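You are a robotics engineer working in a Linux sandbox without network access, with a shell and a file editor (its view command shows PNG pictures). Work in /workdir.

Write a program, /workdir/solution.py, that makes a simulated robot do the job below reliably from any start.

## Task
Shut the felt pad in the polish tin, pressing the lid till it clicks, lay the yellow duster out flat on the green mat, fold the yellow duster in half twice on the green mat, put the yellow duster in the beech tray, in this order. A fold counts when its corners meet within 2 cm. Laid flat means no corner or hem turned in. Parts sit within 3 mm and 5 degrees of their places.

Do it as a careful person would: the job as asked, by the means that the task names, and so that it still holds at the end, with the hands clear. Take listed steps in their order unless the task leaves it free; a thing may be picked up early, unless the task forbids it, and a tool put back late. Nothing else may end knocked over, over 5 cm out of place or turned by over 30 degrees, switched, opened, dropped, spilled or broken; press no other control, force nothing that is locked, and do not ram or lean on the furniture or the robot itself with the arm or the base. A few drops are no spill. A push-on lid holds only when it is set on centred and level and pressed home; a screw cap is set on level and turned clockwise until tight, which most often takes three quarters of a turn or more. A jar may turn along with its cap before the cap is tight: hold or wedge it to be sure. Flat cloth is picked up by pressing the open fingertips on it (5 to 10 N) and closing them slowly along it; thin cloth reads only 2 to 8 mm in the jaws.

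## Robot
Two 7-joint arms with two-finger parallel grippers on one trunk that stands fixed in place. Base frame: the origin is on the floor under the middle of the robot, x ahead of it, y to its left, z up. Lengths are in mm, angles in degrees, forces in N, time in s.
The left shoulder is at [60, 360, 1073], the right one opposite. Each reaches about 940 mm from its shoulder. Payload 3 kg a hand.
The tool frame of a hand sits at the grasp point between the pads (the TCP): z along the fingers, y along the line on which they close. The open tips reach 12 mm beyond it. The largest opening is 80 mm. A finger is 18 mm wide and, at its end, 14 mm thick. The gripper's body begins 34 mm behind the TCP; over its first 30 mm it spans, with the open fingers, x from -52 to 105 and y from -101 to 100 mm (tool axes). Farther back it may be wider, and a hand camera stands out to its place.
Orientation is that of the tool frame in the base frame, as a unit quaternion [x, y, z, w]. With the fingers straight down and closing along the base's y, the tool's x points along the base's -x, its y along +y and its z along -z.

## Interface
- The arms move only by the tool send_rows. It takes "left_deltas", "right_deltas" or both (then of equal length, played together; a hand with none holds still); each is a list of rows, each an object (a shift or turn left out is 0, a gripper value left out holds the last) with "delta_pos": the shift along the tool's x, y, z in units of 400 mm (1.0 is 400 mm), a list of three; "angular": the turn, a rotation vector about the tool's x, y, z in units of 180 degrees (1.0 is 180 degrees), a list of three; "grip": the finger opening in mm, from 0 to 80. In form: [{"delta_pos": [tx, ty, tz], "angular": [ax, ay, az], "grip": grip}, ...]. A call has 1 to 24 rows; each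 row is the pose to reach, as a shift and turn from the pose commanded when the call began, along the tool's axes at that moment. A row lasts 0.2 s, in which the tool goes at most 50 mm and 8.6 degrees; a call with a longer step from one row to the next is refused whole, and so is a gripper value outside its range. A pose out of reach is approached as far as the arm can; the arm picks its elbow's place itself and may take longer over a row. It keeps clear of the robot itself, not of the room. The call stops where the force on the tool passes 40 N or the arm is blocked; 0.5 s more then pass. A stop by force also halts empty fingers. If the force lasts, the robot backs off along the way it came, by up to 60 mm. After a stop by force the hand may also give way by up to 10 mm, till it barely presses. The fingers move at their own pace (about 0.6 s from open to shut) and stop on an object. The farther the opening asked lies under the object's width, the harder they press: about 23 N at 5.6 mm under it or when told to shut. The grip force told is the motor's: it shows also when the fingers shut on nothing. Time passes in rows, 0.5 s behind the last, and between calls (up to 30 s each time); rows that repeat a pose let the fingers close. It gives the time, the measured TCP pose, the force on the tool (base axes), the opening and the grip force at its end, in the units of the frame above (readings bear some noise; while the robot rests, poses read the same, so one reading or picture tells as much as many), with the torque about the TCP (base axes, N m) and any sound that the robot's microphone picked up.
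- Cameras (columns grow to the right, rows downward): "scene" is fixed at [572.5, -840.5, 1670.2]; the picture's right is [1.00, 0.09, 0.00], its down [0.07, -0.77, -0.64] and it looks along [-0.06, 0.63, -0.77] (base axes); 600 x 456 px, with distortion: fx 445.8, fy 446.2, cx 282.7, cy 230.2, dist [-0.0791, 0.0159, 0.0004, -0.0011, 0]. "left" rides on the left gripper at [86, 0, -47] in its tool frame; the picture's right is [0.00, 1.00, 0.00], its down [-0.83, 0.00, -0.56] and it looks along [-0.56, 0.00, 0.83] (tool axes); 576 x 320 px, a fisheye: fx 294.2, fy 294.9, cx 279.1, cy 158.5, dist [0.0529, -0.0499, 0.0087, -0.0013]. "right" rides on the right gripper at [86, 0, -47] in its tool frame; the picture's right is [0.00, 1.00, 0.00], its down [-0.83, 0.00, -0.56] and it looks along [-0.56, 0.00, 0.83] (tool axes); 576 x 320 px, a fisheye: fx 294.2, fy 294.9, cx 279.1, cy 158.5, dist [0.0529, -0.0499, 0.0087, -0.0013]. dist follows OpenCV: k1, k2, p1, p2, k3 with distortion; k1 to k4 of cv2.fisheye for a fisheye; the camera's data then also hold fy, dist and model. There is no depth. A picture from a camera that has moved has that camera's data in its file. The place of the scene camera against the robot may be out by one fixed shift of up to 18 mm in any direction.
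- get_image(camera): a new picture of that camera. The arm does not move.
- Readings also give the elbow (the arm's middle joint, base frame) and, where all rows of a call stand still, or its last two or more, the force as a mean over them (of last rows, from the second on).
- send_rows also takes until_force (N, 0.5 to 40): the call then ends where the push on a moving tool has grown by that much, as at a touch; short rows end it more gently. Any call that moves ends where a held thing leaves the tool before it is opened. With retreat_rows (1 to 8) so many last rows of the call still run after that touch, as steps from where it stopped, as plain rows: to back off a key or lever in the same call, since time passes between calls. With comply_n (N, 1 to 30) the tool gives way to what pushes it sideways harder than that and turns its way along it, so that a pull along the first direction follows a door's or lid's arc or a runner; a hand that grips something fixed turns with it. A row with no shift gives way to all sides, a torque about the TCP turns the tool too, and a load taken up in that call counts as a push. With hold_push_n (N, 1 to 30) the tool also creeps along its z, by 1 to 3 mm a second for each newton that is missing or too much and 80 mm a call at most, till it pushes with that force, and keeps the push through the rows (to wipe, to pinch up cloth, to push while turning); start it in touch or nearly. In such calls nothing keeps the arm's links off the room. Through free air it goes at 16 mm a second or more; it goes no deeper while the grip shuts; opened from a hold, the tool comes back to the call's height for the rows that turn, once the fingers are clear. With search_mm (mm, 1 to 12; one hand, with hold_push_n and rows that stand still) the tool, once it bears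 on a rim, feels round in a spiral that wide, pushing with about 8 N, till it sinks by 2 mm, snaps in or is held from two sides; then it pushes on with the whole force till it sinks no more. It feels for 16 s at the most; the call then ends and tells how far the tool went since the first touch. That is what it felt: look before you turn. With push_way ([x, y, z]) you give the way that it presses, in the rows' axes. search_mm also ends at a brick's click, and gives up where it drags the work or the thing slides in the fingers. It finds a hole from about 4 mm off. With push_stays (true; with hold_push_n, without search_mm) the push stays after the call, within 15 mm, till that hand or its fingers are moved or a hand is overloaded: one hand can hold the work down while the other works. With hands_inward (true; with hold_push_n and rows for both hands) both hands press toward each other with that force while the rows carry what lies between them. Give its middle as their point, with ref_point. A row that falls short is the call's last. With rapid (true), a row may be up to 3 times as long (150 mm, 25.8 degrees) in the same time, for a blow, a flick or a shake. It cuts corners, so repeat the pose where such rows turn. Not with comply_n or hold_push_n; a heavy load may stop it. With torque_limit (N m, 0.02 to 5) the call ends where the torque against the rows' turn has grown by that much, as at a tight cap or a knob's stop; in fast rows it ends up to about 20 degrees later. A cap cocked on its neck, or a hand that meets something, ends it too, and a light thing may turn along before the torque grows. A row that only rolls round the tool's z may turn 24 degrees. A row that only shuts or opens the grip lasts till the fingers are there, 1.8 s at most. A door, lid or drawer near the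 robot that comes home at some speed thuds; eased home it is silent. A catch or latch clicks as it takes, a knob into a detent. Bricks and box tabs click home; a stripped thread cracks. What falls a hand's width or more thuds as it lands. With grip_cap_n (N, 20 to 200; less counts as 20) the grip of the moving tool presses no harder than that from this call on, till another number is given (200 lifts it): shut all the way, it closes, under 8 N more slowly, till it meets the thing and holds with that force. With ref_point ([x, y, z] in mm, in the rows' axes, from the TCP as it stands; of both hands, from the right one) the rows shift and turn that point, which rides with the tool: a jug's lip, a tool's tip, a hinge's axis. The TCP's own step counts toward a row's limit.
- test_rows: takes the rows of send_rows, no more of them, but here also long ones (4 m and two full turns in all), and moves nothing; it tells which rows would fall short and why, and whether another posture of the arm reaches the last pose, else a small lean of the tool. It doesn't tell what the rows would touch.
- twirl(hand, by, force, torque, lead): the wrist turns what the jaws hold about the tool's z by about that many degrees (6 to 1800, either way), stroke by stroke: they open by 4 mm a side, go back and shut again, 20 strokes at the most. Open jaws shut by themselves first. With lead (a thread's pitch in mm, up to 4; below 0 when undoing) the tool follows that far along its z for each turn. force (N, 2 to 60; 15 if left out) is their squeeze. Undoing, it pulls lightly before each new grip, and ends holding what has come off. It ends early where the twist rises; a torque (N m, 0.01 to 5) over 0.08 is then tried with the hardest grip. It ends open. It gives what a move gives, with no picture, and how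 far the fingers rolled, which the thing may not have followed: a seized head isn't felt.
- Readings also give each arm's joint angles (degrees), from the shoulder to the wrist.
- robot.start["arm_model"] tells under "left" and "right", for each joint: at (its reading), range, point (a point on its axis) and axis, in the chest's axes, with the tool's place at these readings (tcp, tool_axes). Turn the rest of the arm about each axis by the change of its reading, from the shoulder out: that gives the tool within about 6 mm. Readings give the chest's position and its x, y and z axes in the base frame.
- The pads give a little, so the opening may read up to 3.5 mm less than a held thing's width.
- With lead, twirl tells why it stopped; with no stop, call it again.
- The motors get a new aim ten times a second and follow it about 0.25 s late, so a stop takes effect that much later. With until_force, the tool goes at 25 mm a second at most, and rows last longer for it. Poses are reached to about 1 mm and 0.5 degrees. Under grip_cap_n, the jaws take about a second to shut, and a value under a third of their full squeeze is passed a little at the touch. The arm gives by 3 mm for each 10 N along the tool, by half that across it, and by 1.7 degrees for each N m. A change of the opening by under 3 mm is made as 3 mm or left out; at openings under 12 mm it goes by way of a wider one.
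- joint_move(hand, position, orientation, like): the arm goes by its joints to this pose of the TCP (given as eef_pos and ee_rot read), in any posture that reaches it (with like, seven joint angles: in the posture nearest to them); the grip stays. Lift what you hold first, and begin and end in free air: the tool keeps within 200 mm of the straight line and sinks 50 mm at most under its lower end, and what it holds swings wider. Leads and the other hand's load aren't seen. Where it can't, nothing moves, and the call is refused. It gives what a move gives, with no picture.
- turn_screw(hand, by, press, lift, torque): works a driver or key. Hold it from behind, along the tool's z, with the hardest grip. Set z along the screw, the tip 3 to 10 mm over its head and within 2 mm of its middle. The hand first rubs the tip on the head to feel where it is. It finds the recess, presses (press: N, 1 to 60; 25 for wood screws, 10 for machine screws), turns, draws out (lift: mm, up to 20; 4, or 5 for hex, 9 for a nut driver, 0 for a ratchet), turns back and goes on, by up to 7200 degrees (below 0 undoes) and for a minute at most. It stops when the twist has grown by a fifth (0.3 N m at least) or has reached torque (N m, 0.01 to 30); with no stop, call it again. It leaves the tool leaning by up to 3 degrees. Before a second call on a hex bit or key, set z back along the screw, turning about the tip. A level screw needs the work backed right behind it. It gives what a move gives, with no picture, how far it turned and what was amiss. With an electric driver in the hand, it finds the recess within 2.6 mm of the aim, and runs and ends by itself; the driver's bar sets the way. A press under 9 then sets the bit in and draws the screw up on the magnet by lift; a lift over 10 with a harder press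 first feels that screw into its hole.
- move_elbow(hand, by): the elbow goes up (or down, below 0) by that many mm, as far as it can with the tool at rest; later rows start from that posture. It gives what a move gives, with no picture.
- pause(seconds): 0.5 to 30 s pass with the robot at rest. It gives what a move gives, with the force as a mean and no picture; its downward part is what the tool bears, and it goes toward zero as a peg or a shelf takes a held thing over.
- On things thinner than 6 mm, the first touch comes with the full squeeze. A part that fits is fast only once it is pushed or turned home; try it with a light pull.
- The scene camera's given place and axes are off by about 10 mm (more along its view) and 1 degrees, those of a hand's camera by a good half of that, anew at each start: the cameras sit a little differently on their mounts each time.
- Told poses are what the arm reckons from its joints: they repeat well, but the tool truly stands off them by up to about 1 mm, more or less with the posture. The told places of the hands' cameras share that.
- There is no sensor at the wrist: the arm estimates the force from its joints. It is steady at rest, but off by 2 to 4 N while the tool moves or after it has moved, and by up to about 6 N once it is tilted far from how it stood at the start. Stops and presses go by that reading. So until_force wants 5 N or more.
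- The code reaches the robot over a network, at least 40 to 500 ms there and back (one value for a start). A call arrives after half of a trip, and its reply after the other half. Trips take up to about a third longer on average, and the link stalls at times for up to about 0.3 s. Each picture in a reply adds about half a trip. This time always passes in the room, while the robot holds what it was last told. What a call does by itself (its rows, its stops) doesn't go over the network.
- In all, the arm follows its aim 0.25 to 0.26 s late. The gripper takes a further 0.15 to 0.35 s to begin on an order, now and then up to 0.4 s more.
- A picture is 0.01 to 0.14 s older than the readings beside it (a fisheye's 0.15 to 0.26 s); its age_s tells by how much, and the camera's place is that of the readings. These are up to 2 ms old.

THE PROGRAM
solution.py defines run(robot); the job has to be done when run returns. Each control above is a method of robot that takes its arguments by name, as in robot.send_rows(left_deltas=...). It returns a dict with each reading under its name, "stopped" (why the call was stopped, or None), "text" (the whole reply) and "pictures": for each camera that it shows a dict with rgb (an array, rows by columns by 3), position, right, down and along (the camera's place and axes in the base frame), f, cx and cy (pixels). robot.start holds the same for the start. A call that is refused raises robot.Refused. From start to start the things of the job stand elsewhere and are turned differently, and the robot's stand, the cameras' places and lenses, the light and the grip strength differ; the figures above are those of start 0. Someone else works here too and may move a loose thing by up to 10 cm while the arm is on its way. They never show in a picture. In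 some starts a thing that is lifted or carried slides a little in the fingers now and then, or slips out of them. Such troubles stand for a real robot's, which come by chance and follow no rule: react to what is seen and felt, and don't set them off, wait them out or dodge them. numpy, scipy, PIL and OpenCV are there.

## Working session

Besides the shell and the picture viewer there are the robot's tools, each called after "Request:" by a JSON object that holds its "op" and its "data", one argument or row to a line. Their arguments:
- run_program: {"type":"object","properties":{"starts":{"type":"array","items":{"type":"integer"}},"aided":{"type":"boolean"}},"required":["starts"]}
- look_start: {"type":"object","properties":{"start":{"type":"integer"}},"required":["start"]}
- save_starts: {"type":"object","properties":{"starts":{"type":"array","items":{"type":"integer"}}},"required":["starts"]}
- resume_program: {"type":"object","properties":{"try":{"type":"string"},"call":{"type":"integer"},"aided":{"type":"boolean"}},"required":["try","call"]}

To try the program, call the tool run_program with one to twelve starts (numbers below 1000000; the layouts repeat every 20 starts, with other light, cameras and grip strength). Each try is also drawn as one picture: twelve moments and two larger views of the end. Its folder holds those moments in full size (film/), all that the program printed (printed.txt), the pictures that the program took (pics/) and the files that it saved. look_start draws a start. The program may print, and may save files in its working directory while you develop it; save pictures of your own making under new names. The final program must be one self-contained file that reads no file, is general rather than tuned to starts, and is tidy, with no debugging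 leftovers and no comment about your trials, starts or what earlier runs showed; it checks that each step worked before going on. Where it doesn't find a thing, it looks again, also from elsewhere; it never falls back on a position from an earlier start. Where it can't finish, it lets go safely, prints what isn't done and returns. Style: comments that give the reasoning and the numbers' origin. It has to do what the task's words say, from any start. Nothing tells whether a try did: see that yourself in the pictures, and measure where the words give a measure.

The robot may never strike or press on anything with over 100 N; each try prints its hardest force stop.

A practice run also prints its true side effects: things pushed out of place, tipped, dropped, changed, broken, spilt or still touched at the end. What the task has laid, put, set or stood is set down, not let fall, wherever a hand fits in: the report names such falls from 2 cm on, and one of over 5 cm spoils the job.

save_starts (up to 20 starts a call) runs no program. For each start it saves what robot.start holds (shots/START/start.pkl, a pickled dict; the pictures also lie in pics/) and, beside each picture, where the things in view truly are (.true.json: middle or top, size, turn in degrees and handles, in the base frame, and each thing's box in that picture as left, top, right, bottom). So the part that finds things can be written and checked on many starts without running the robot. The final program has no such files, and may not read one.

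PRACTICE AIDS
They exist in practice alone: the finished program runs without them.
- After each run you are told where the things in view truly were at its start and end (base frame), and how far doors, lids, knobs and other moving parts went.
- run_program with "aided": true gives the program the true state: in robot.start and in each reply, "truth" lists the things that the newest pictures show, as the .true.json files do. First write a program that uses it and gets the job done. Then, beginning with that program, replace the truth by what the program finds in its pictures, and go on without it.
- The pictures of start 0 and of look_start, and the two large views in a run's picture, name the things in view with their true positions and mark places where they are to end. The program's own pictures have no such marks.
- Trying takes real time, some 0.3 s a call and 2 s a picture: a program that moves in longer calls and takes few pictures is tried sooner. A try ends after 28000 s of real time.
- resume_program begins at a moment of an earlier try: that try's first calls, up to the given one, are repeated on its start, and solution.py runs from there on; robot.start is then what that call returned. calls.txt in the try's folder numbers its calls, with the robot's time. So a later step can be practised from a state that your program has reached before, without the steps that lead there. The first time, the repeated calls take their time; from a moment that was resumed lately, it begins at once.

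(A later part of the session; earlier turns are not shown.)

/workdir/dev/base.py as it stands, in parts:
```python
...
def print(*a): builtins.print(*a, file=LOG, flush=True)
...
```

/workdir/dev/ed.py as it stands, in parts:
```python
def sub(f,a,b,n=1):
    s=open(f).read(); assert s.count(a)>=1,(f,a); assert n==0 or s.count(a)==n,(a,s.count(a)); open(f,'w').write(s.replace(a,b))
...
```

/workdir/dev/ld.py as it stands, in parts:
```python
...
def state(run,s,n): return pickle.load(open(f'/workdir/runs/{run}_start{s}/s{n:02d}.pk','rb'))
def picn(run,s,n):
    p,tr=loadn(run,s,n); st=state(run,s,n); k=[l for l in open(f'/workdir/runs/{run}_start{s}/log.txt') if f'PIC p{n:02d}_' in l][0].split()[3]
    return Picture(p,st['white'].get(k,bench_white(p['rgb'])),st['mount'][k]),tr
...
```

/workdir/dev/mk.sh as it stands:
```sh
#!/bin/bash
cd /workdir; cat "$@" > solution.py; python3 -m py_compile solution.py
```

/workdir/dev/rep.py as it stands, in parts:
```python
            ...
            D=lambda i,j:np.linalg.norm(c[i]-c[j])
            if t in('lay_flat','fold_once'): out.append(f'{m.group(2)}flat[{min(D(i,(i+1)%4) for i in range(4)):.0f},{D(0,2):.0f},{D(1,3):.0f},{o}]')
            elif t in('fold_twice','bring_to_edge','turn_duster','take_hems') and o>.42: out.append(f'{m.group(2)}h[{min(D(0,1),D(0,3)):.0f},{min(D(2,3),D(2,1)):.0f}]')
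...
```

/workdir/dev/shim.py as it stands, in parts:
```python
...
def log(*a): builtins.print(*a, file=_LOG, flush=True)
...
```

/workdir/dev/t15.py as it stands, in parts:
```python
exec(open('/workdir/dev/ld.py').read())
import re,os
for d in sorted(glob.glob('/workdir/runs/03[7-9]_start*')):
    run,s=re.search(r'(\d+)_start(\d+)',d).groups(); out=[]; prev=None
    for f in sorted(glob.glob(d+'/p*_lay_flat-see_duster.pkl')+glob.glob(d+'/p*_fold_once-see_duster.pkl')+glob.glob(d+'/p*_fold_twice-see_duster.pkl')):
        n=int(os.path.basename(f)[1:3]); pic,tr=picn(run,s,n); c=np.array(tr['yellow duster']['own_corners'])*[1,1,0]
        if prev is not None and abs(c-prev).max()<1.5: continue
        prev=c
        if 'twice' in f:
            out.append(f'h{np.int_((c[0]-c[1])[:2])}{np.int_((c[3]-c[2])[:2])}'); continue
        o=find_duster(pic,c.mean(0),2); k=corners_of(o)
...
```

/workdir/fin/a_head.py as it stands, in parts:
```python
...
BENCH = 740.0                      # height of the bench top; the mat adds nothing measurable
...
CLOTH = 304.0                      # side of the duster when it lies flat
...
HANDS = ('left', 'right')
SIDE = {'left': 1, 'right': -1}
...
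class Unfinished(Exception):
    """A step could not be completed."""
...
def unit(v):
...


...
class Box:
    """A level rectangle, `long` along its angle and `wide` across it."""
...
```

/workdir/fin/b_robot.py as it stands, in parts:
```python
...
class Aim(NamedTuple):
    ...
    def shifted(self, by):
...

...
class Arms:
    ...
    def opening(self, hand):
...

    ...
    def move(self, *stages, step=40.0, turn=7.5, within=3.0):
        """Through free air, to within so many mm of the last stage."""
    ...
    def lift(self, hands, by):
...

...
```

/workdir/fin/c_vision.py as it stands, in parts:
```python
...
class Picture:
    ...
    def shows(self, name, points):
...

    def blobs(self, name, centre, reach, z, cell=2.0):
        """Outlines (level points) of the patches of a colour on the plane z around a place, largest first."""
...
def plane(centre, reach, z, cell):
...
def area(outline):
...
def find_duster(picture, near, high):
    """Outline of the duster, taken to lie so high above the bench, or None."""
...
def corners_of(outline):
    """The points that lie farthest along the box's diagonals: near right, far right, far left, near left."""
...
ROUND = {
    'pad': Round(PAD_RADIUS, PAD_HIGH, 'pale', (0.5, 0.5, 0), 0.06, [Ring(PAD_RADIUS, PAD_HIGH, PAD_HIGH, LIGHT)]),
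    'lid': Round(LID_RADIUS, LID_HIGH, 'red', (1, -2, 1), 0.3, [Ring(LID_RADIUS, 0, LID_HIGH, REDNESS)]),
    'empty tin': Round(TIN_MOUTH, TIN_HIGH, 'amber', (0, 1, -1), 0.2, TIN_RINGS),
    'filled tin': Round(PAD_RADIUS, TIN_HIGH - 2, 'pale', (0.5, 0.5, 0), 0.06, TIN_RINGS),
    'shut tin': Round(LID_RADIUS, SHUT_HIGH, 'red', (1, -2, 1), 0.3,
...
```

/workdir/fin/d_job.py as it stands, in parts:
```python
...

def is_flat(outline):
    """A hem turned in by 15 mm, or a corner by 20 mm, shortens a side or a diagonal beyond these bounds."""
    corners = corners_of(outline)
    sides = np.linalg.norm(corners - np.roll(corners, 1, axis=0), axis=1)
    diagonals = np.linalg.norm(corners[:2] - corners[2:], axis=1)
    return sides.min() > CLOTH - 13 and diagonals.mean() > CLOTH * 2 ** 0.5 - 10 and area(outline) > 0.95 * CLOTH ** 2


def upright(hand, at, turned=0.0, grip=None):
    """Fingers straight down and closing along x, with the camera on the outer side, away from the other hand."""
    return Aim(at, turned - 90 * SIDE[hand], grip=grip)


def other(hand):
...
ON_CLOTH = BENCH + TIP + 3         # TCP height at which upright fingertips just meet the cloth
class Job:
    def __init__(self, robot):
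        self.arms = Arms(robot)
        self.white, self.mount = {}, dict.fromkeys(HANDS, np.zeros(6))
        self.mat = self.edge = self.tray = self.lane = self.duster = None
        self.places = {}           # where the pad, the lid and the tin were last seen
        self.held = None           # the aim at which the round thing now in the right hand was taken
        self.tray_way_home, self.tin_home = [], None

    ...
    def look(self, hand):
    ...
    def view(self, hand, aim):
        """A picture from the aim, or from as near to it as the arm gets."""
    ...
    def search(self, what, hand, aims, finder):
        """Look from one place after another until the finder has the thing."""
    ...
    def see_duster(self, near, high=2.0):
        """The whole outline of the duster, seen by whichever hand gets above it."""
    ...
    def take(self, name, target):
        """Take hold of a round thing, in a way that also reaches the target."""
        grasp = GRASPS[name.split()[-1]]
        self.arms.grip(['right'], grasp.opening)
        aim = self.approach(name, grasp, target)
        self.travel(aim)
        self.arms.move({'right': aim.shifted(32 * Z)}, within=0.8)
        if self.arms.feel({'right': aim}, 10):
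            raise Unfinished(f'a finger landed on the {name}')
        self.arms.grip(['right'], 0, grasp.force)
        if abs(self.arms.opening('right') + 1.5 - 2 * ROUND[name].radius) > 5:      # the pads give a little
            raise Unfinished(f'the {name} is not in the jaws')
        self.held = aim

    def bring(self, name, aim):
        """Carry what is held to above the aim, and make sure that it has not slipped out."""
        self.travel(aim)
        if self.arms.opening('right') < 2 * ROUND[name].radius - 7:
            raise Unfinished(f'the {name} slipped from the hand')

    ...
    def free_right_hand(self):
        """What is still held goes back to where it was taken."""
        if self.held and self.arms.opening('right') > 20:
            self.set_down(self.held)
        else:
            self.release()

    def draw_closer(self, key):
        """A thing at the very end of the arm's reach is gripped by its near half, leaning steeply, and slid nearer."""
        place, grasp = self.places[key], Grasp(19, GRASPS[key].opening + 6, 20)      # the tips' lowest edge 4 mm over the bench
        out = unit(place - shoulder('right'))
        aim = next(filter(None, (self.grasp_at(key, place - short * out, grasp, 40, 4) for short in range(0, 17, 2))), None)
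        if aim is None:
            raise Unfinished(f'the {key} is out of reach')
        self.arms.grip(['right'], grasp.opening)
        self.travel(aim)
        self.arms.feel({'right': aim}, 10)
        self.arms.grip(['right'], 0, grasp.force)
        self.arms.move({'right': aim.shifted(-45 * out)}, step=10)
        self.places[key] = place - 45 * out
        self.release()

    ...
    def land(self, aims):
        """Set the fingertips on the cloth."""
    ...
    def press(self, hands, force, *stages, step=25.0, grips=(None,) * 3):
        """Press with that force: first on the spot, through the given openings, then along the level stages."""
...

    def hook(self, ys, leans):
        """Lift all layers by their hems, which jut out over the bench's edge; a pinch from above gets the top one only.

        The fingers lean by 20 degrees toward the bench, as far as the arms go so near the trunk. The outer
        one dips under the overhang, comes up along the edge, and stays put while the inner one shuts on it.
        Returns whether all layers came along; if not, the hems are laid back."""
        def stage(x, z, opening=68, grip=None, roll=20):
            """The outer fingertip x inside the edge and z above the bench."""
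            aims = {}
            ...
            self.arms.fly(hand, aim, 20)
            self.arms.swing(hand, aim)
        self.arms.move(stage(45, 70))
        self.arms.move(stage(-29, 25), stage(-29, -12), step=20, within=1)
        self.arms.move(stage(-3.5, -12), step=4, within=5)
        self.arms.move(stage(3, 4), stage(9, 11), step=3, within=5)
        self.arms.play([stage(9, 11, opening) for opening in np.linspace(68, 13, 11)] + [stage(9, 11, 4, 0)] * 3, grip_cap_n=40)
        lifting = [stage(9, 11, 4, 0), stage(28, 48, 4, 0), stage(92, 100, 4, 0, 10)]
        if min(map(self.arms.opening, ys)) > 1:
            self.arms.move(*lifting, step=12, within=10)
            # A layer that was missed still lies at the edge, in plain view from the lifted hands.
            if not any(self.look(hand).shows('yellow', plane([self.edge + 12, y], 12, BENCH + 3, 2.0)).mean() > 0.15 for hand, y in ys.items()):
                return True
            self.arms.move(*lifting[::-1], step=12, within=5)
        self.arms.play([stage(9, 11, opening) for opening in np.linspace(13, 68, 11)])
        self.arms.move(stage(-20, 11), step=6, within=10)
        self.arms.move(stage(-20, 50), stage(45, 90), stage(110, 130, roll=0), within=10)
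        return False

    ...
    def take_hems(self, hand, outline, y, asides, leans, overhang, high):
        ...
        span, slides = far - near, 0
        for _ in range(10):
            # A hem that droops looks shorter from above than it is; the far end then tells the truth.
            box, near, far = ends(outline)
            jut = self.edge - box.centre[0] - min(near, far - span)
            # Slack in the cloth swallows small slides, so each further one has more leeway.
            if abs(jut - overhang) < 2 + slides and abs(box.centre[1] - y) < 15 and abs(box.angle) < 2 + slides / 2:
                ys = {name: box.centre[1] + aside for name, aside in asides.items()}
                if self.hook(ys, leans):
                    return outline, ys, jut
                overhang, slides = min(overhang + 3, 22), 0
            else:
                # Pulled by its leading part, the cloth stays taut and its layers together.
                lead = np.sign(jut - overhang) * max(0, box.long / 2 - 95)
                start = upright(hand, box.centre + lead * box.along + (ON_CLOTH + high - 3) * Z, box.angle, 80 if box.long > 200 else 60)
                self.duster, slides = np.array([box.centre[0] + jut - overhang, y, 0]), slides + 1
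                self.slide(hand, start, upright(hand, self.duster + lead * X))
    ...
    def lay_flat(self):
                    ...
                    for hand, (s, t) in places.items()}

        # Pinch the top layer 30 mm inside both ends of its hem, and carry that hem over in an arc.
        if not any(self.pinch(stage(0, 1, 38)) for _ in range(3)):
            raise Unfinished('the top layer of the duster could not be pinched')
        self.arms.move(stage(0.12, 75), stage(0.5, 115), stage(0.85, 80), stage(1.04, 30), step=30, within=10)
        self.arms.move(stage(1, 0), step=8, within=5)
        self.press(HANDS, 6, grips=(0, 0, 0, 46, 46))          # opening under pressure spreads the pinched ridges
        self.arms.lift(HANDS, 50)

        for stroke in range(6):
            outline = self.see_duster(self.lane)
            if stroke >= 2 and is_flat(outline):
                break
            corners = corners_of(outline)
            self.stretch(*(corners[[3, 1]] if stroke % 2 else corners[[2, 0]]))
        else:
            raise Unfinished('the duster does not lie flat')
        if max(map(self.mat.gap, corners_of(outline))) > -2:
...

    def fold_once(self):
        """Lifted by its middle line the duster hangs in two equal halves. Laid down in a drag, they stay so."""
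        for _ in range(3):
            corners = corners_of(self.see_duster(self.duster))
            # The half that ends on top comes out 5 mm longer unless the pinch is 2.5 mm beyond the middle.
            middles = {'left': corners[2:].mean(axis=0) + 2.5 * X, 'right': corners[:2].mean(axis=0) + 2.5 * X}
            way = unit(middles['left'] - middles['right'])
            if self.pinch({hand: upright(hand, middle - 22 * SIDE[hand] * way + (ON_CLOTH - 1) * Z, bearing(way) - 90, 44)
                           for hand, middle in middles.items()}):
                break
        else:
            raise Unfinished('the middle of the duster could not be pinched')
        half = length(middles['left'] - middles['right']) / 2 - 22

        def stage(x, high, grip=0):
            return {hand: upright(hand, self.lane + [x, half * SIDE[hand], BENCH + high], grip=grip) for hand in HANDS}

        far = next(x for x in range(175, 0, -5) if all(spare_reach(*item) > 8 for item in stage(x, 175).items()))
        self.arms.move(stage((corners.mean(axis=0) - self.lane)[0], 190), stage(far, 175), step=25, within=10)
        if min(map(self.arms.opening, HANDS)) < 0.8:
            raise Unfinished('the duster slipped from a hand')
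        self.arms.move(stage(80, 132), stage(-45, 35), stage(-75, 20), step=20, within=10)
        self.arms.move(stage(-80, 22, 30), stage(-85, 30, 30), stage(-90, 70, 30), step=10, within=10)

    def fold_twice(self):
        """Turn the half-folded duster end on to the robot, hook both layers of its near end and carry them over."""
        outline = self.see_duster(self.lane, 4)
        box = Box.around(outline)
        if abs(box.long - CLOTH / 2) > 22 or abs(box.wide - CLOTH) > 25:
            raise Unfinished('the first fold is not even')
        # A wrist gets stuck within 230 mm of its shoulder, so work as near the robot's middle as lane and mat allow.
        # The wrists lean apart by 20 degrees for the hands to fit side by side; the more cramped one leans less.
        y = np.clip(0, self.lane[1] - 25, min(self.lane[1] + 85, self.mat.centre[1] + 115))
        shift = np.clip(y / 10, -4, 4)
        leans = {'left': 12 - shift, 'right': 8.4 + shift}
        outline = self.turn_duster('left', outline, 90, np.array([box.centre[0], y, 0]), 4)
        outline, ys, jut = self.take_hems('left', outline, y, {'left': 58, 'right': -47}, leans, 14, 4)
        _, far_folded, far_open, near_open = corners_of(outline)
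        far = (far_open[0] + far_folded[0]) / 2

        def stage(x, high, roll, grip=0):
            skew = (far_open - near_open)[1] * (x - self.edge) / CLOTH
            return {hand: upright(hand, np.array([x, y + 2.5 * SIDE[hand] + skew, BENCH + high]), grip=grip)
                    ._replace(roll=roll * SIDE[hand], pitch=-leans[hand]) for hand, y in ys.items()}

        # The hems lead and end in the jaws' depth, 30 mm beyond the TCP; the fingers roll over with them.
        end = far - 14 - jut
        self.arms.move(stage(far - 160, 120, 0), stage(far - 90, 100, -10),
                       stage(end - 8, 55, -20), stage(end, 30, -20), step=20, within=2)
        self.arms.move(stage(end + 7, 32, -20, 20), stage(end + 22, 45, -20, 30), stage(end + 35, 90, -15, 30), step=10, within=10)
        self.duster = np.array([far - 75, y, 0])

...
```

View /workdir/viz/a.png

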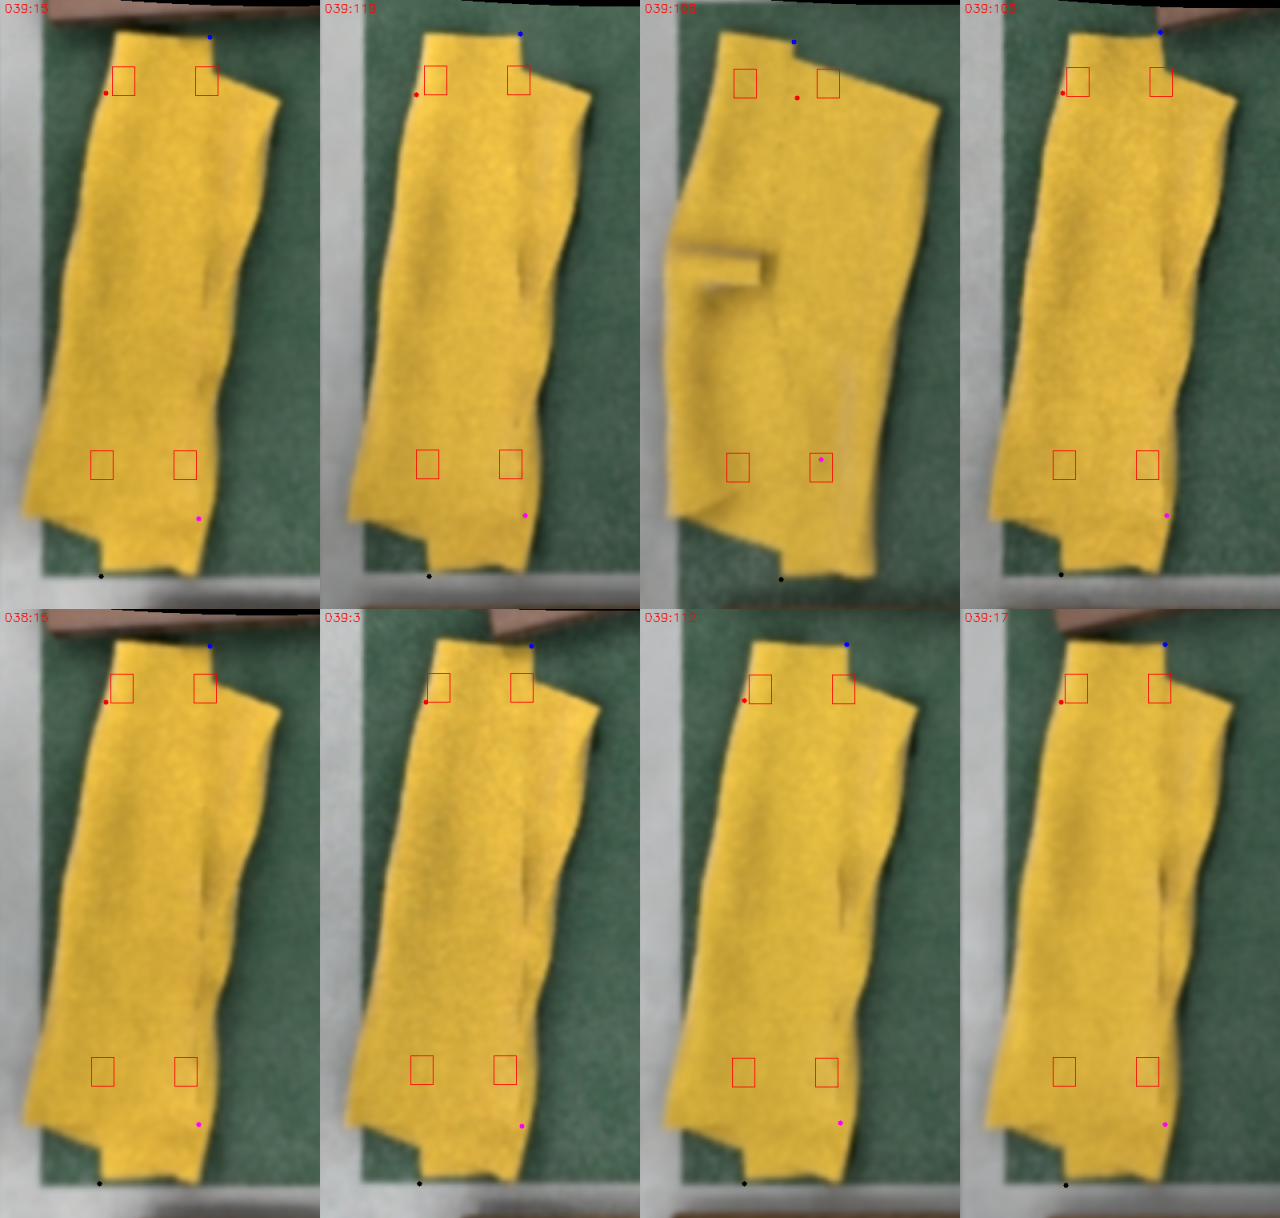

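```bash
cd /workdir; cat > dev/t18.py <<'E'
exec(open('/workdir/dev/ld.py').read())
import os,re
R=[]
for d in sorted(glob.glob('/workdir/runs/03[8-9]_start*')):
    run,s=re.search(r'(\d+)_start(\d+)',d).groups()
    N=lambda pat:[int(os.path.basename(f)[1:3]) for f in sorted(glob.glob(d+'/p*'+pat+'.pkl'))]
    post=N('see_packet-see_duster')
    if not post: continue
    post=post[0]; hk=[n for n in N('take_hems-hook') if n<post][-2:]; pre=[n for n in N('take_hems-see_duster') if n<post][-1]
    pic,tr=picn(run,s,pre); c0=np.array(tr['yellow duster']['own_corners']); k=corners_of(find_duster(pic,c0.mean(0),4))
    seen={}
    for n,hand,ref in zip(hk,HANDS,(k[2],k[1])):
        pic,tr=picn(run,s,n); c=np.array(tr['yellow duster']['own_corners'])
        o=pic.blobs('yellow',ref,35,BENCH+3,1.0)[0]; seen[hand]=o[np.argmax(o@(X+SIDE[hand]*Y))]
        if hand=='left': cl=c
    cp=np.array(picn(run,s,post)[1]['yellow duster']['own_corners'])
    L=[l for l in open(d+'/log.txt') if re.search(r't=\S+ fold_twice ',l)]; e=[np.array(eval(x)) for x in re.findall(r' [lr] (\[[^\]]*\])',L[-2])]
    H=[l for l in open(d+'/log.txt') if 'take_hems/hook n=14' in l][0]; h=[np.array(eval(x)) for x in re.findall(r' [lr] (\[[^\]]*\])',H)]
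    err=(cp[:2].mean(0)-cp[2:].mean(0))[:2]; off=k[3][1]-h[0][1]
    jut=state(run,s,pre)['edge']-c0[:2,0].mean()
    R.append([*(err-(e[0]-k[2])[:2]),*(err-(e[0]-seen['left'])[:2]),err[1]-(e[0]-seen['left'])[1]-off, err[0]-(e[0][0]+e[1][0]-seen['left'][0]-seen['right'][0])/2,jut,(seen['left']-k[2])[0]])
    print(run,s.ljust(4),'pre-vis',(k[2]-c0[2:].mean(0))[:2],'lift-vis',(seen['left']-cl[2:].mean(0))[:2],'moved L',(seen['left']-k[2])[:2],'R',(seen['right']-k[1])[:2],'off',round(off),'need',np.array(R[-1]))
R=np.array(R); print(R.mean(0),R.std(0)); print(np.corrcoef(R.T)[2]*100)
E
python dev/t18.py
```

```text
038 0    pre-vis [1. 3.] lift-vis [2.5 2. ] moved L [0. 1.] R [15. 12.] off 9 need [24.5 11.3 24.5 12.3  3.  35.8 11.1  0. ]
038 1    pre-vis [-1.5  3.2] lift-vis [-1.5  6.8] moved L [-1.  5.] R [22. 13.] off 10 need [27.7 12.8 26.7 17.8  7.7 41.9 10.  -1. ]
038 10   pre-vis [-0.2  1.8] lift-vis [-3.2  3.2] moved L [-4.  4.] R [18. 13.] off 9 need [20.8 10.2 16.8 14.2  5.1 31.8 10.5 -4. ]
038 13   pre-vis [-0.5 -1. ] lift-vis [ 0.  -0.5] moved L [-1.  2.] R [13. 11.] off 11 need [28.1 10.3 27.1 12.3  1.  38.4 10.6 -1. ]
038 16   pre-vis [-0.8  1.8] lift-vis [-0.2  2.2] moved L [-3.  4.] R [15. 14.] off 11 need [23.2  8.5 20.2 12.5  1.4 33.5  9.4 -3. ]
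038 18   pre-vis [0.8 1.5] lift-vis [-0.2  3.5] moved L [-4.  5.] R [18. 14.] off 11 need [26.8  7.2 22.8 12.2  0.8 37.7 10.8 -4. ]
038 2    pre-vis [ 3.  -0.8] lift-vis [2.5 2.2] moved L [-4.  7.] R [16. 14.] off 6 need [26.7  7.3 22.7 14.3  8.3 35.7  9.9 -4. ]
038 3    pre-vis [0.2 4.2] lift-vis [1.8 4.8] moved L [0. 2.] R [15. 11.] off 11 need [23.1  9.1 23.1 11.1 -0.1 34.3 13.3  0. ]
038 9    pre-vis [0.8 2.5] lift-vis [3.8 1. ] moved L [-3. -1.] R [12.  9.] off 13 need [32.5 13.6 29.5 12.6 -0.2 39.3  9.1 -3. ]
039 105  pre-vis [-0.2 -0.8] lift-vis [ 1.2 -1.8] moved L [-3. -4.] R [9. 6.] off 10 need [33.4 11.  30.4  7.  -3.4 40.1 11.8 -3. ]
039 106  pre-vis [3.2 4. ] lift-vis [-0.2  6. ] moved L [-7.  1.] R [15. 10.] off 13 need [36.5 14.4 29.5 15.4  2.1 41.3 12.5 -7. ]
039 107  pre-vis [-0.8  0.5] lift-vis [-3.2  4.5] moved L [-6.  7.] R [15. 15.] off 11 need [33.1 10.4 27.1 17.4  6.7 41.   9.8 -6. ]
039 108  pre-vis [-1.8 -0.5] lift-vis [-0.2 -0.5] moved L [-4.  3.] R [5. 8.] off 12 need [29.8  5.5 25.8  8.5 -3.3 36.1  9.7 -4. ]
039 111  pre-vis [0.2 1.2] lift-vis [ 0.2 -0.2] moved L [-1.  0.] R [13.  7.] off 10 need [24.1  8.8 23.1  8.8 -0.9 33.8 11.7 -1. ]
039 112  pre-vis [0.2 0. ] lift-vis [-2.2  4. ] moved L [-8.  9.] R [13. 15.] off 15 need [32.   4.  24.  13.  -1.9 36.   7.2 -8. ]
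039 114  pre-vis [0.5 0.8] lift-vis [0.5 1.2] moved L [-1.  2.] R [16. 10.] off 9 need [25.8  6.8 24.8  8.8 -0.6 37.2 13.6 -1. ]
039 119  pre-vis [3.2 0.2] lift-vis [ 8.2 -0.8] moved L [-2.  0.] R [3. 6.] off 16 need [41.   7.9 39.   7.9 -8.6 46.5 13.2 -2. ]
039 15   pre-vis [-0.2  2.2] lift-vis [0.2 1.8] moved L [-2.  2.] R [9. 5.] off 8 need [27.5  6.9 25.5  8.9  1.2 35.1 12.7 -2. ]
039 17   pre-vis [0.8 3.2] lift-vis [2.8 2.2] moved L [-1. -2.] R [11.  8.] off 16 need [34.1 14.2 33.1 12.2 -4.2 39.6 11.5 -1. ]
039 3    pre-vis [-1.5  3.5] lift-vis [0.  3.5] moved L [-2.  3.] R [14. 12.] off 9 need [28.5  7.5 26.5 10.5  1.3 39.  11.7 -2. ]
[29.   9.4 26.1 11.9  0.8 37.7 11.  -2.9] [5.  2.8 4.6 3.  4.  3.4 1.6 2.2]
[ 89.9  32.2 100.  -24.  -58.5  88.5  31.3   8.9]
```

```bash
cd /workdir; cat > /tmp/e.py <<'E'
exec(open('/workdir/dev/ed.py').read())
# hook check
sub(J,"def hook(self, ys, leans):","def hook(self, ys, leans, layers):")
sub(J,"""        if min(map(self.arms.opening, ys)) > 1:
            self.arms.move(*lifting, step=12, within=10)
            # A layer that was missed still lies at the edge, in plain view from the lifted hands.
            if not any(self.look(hand).shows('yellow', plane([self.edge + 12, y], 12, BENCH + 3, 2.0)).mean() > 0.15 for hand, y in ys.items()):
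                return True
""","""        if min(map(self.arms.opening, ys)) > 0.9 * layers:         # a layer reads a little over 1 mm
            self.arms.move(*lifting, step=12, within=10)
            # One layer that is doubled reads like two, but the missed one then still lies at the edge, in view of
            # the lifted hands. Four layers, held by one hand, hang across that view.
            if layers > 2 or all(self.look(hand).shows('yellow', plane([self.edge + 12, y], 12, BENCH + 3, 2.0)).mean() < 0.15
                                 for hand, y in ys.items()):
                return True
""")
sub(J,"if self.hook(ys, leans):","if self.hook(ys, leans, 2 if span > 0.75 * CLOTH else 4):")
# fold 2
sub(J,"""        _, far_folded, far_open, near_open = corners_of(outline)
        far = (far_open[0] + far_folded[0]) / 2
""","""        _, far_folded, far_open, _ = corners_of(outline)
        far = (far_open[0] + far_folded[0]) / 2
        skew = far_open[1] - 12 - ys['left']           # the left hand holds 12 mm inside the loose corners
""")
sub(J,"""            skew = (far_open - near_open)[1] * (x - self.edge) / CLOTH
""","")
sub(J,"end = far - 14 - jut","end = far - 16 - jut")
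# fold 1
sub(J,"""comes out 5 mm longer unless the pinch is 2.5 mm beyond the middle.""","""comes out 8 mm longer unless the pinch is 4 mm beyond the middle.""")
sub(J,"mean(axis=0) + 2.5 * X","mean(axis=0) + 4 * X",2)
# flat
s=open(J).read()
a=s.index("def is_flat"); b=s.index("def upright")
s=s[:a]+'''def is_flat(outline, leeway):
    """With 3 mm of leeway the duster is taut and square. Even with 9 mm, a hem turned in by 15 mm or a corner
    by 25 mm shortens a side or a diagonal too much."""
    corners = corners_of(outline)
    sides = np.linalg.norm(corners - np.roll(corners, 1, axis=0), axis=1)
    diagonals = np.linalg.norm(corners[:2] - corners[2:], axis=1)
    return sides.min() > CLOTH - 4 - leeway and diagonals.min() > CLOTH * 2 ** 0.5 - 2 - leeway \\
        and np.ptp(diagonals) < 5 + leeway and area(outline) > 0.95 * CLOTH ** 2


'''+s[b:]
a=s.index("        for stroke in range(6):"); b=s.index("    def fold_once")
s=s[:a]+'''        self.smooth()

    def smooth(self):
        """Shut fingertips draw opposite corners to their places on the mat, one diagonal after the other.

        They aim 4 mm too far, and slip by that once the diagonal is taut."""
        square = Box(self.lane, 0, CLOTH + 6, CLOTH + 6).corners()
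        for stroke in range(12):
            outline = self.see_duster(self.lane)
            corners = corners_of(outline)
            if is_flat(outline, np.clip(stroke, 3, 9)) and max(map(self.mat.gap, corners)) < -2:
                return
            ends = {'left': 3, 'right': 1} if stroke % 2 else {'left': 2, 'right': 0}
            way = unit(corners[ends['left']] - corners[ends['right']])
            aims = {hand: upright(hand, corners[end] - 32 * SIDE[hand] * way + ON_CLOTH * Z, grip=0) for hand, end in ends.items()}
            self.land(aims)
            self.press(HANDS, 5, {hand: aims[hand].shifted(square[end] - corners[end]) for hand, end in ends.items()}, step=4)
            self.arms.lift(HANDS, 60)
        raise Unfinished('the duster does not lie flat')

'''+s[b:]
s=s.replace("        self.arms.lift(HANDS, 50)\n\n        self.smooth()","        self.arms.lift(HANDS, 50)\n        self.smooth()")
s=s.replace("corners = corners_of(self.see_duster(self.duster))\n            # The half","corners = corners_of(self.see_duster(self.lane))\n            # The half")
open(J,'w').write(s)
# slips
sub(J,"""        self.held = None           # the aim at which the round thing now in the right hand was taken
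""","""        self.held = self.width = None      # the aim at which the round thing in the right hand was taken, and its reading
""")
sub(J,"        self.held = aim\n","        self.held, self.width = aim, self.arms.opening('right')\n\n    def holds(self):\n        return self.held is not None and self.arms.opening('right') > self.width - 4\n")
sub(J,"if self.arms.opening('right') < 2 * ROUND[name].radius - 7:","if not self.holds():")
sub(J,"if self.held and self.arms.opening('right') > 20:","if self.holds():")
sub(J,"grasp, 40, 4) for short","grasp, 44, -3) for short")
E
python /tmp/e.py
cat > dev/var.py <<'E'

def _stop(self): raise Unfinished('dev stop')
Job.make_room = _stop
E
sh dev/mk.sh fin/a_head.py fin/b_robot.py fin/c_vision.py fin/d_job.py dev/shim.py dev/var.py; tail -3 runs/039_start4/calls.txt | cut -c1-200
sed -i "s/if t in('lay_flat','fold_once')/if t in('lay_flat','smooth','fold_once')/" dev/rep.py; sed -i "s/p\*_lay_flat-see_duster.pkl')/p*_smooth-see_duster.pkl')/; s/03\[7-9\]_start/'+sys.argv[1]+'_start/" dev/t15.py
```

```text
54 74.9 s send_rows
55 76.2 s send_rows
56 77.2 s send_rows
```

Request:
{"op": "resume_program", "data": {
  "try": "039_start4",
  "call": 56,
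  "aided": true
}}

```text
start 4: the program ran to its end; ended at 219 s after 108 calls; force stops 0; side effects: none; picture: runs/040_start4/film.png
truly, at the start (base frame, mm): polish tin middle [816.0, -485.0, 760.0], turned -64.0 degrees; felt pad middle [892.0, -272.0, 749.0], turned 143.0 degrees; red tin lid middle [689.0, -585.0, 748.0], turned 69.0 degrees; yellow duster middle [569.0, 218.0, 755.0], its own corners [[449.0, 163.0, 741.0], [399.0, 227.0, 741.0], [692.0, 274.0, 743.0], [737.0, 204.0, 753.0]], 38% lying open; green mat top [588.0, -100.0, 740.0], turned -90.0 degrees; beech tray top [566.0, -324.0, 746.0], turned -69.0 degrees; polished walnut board middle [705.0, 117.0, 750.0], turned -109.0 degrees; raised ash panel middle [613.0, 385.0, 808.0], turned -90.0 degrees
truly, at the end (base frame, mm): polish tin middle [819.0, -487.0, 760.0], turned -65.0 degrees; felt pad middle [819.0, -489.0, 770.0], turned 141.0 degrees; red tin lid middle [819.0, -487.0, 778.0], turned 69.0 degrees; yellow duster middle [569.0, 218.0, 755.0], its own corners [[449.0, 163.0, 741.0], [399.0, 227.0, 741.0], [692.0, 274.0, 743.0], [737.0, 204.0, 753.0]], 38% lying open; green mat top [588.0, -100.0, 740.0], turned -90.0 degrees; beech tray top [566.0, -324.0, 746.0], turned -69.0 degrees; raised ash panel middle [613.0, 385.0, 808.0], turned -90.0 degrees; oak end rail middle [468.0, 360.0, 750.0], turned -91.0 degrees; beech tray middle [566.0, -324.0, 753.0], turned -69.0 degrees; oak double grooved rail middle [468.0, 430.0, 750.0], turned -88.0 degrees; raised ash panel middle [683.0, 385.0, 808.0], turned -90.0 degrees; oak end rail middle [468.0, 500.0, 750.0], turned -85.0 degrees; polished walnut board middle [705.0, 117.0, 750.0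], turned -109.0 degrees
Trying again: the pad is out of reach.
Stopped: dev stop. Not done: clear the mat, lay the duster flat, fold it once, fold it again, put it in the tray, put back what was moved aside.
```

```bash
cd /workdir; sh dev/mk.sh fin/a_head.py fin/b_robot.py fin/c_vision.py fin/d_job.py dev/shim.py
```

```text
(no output)
```

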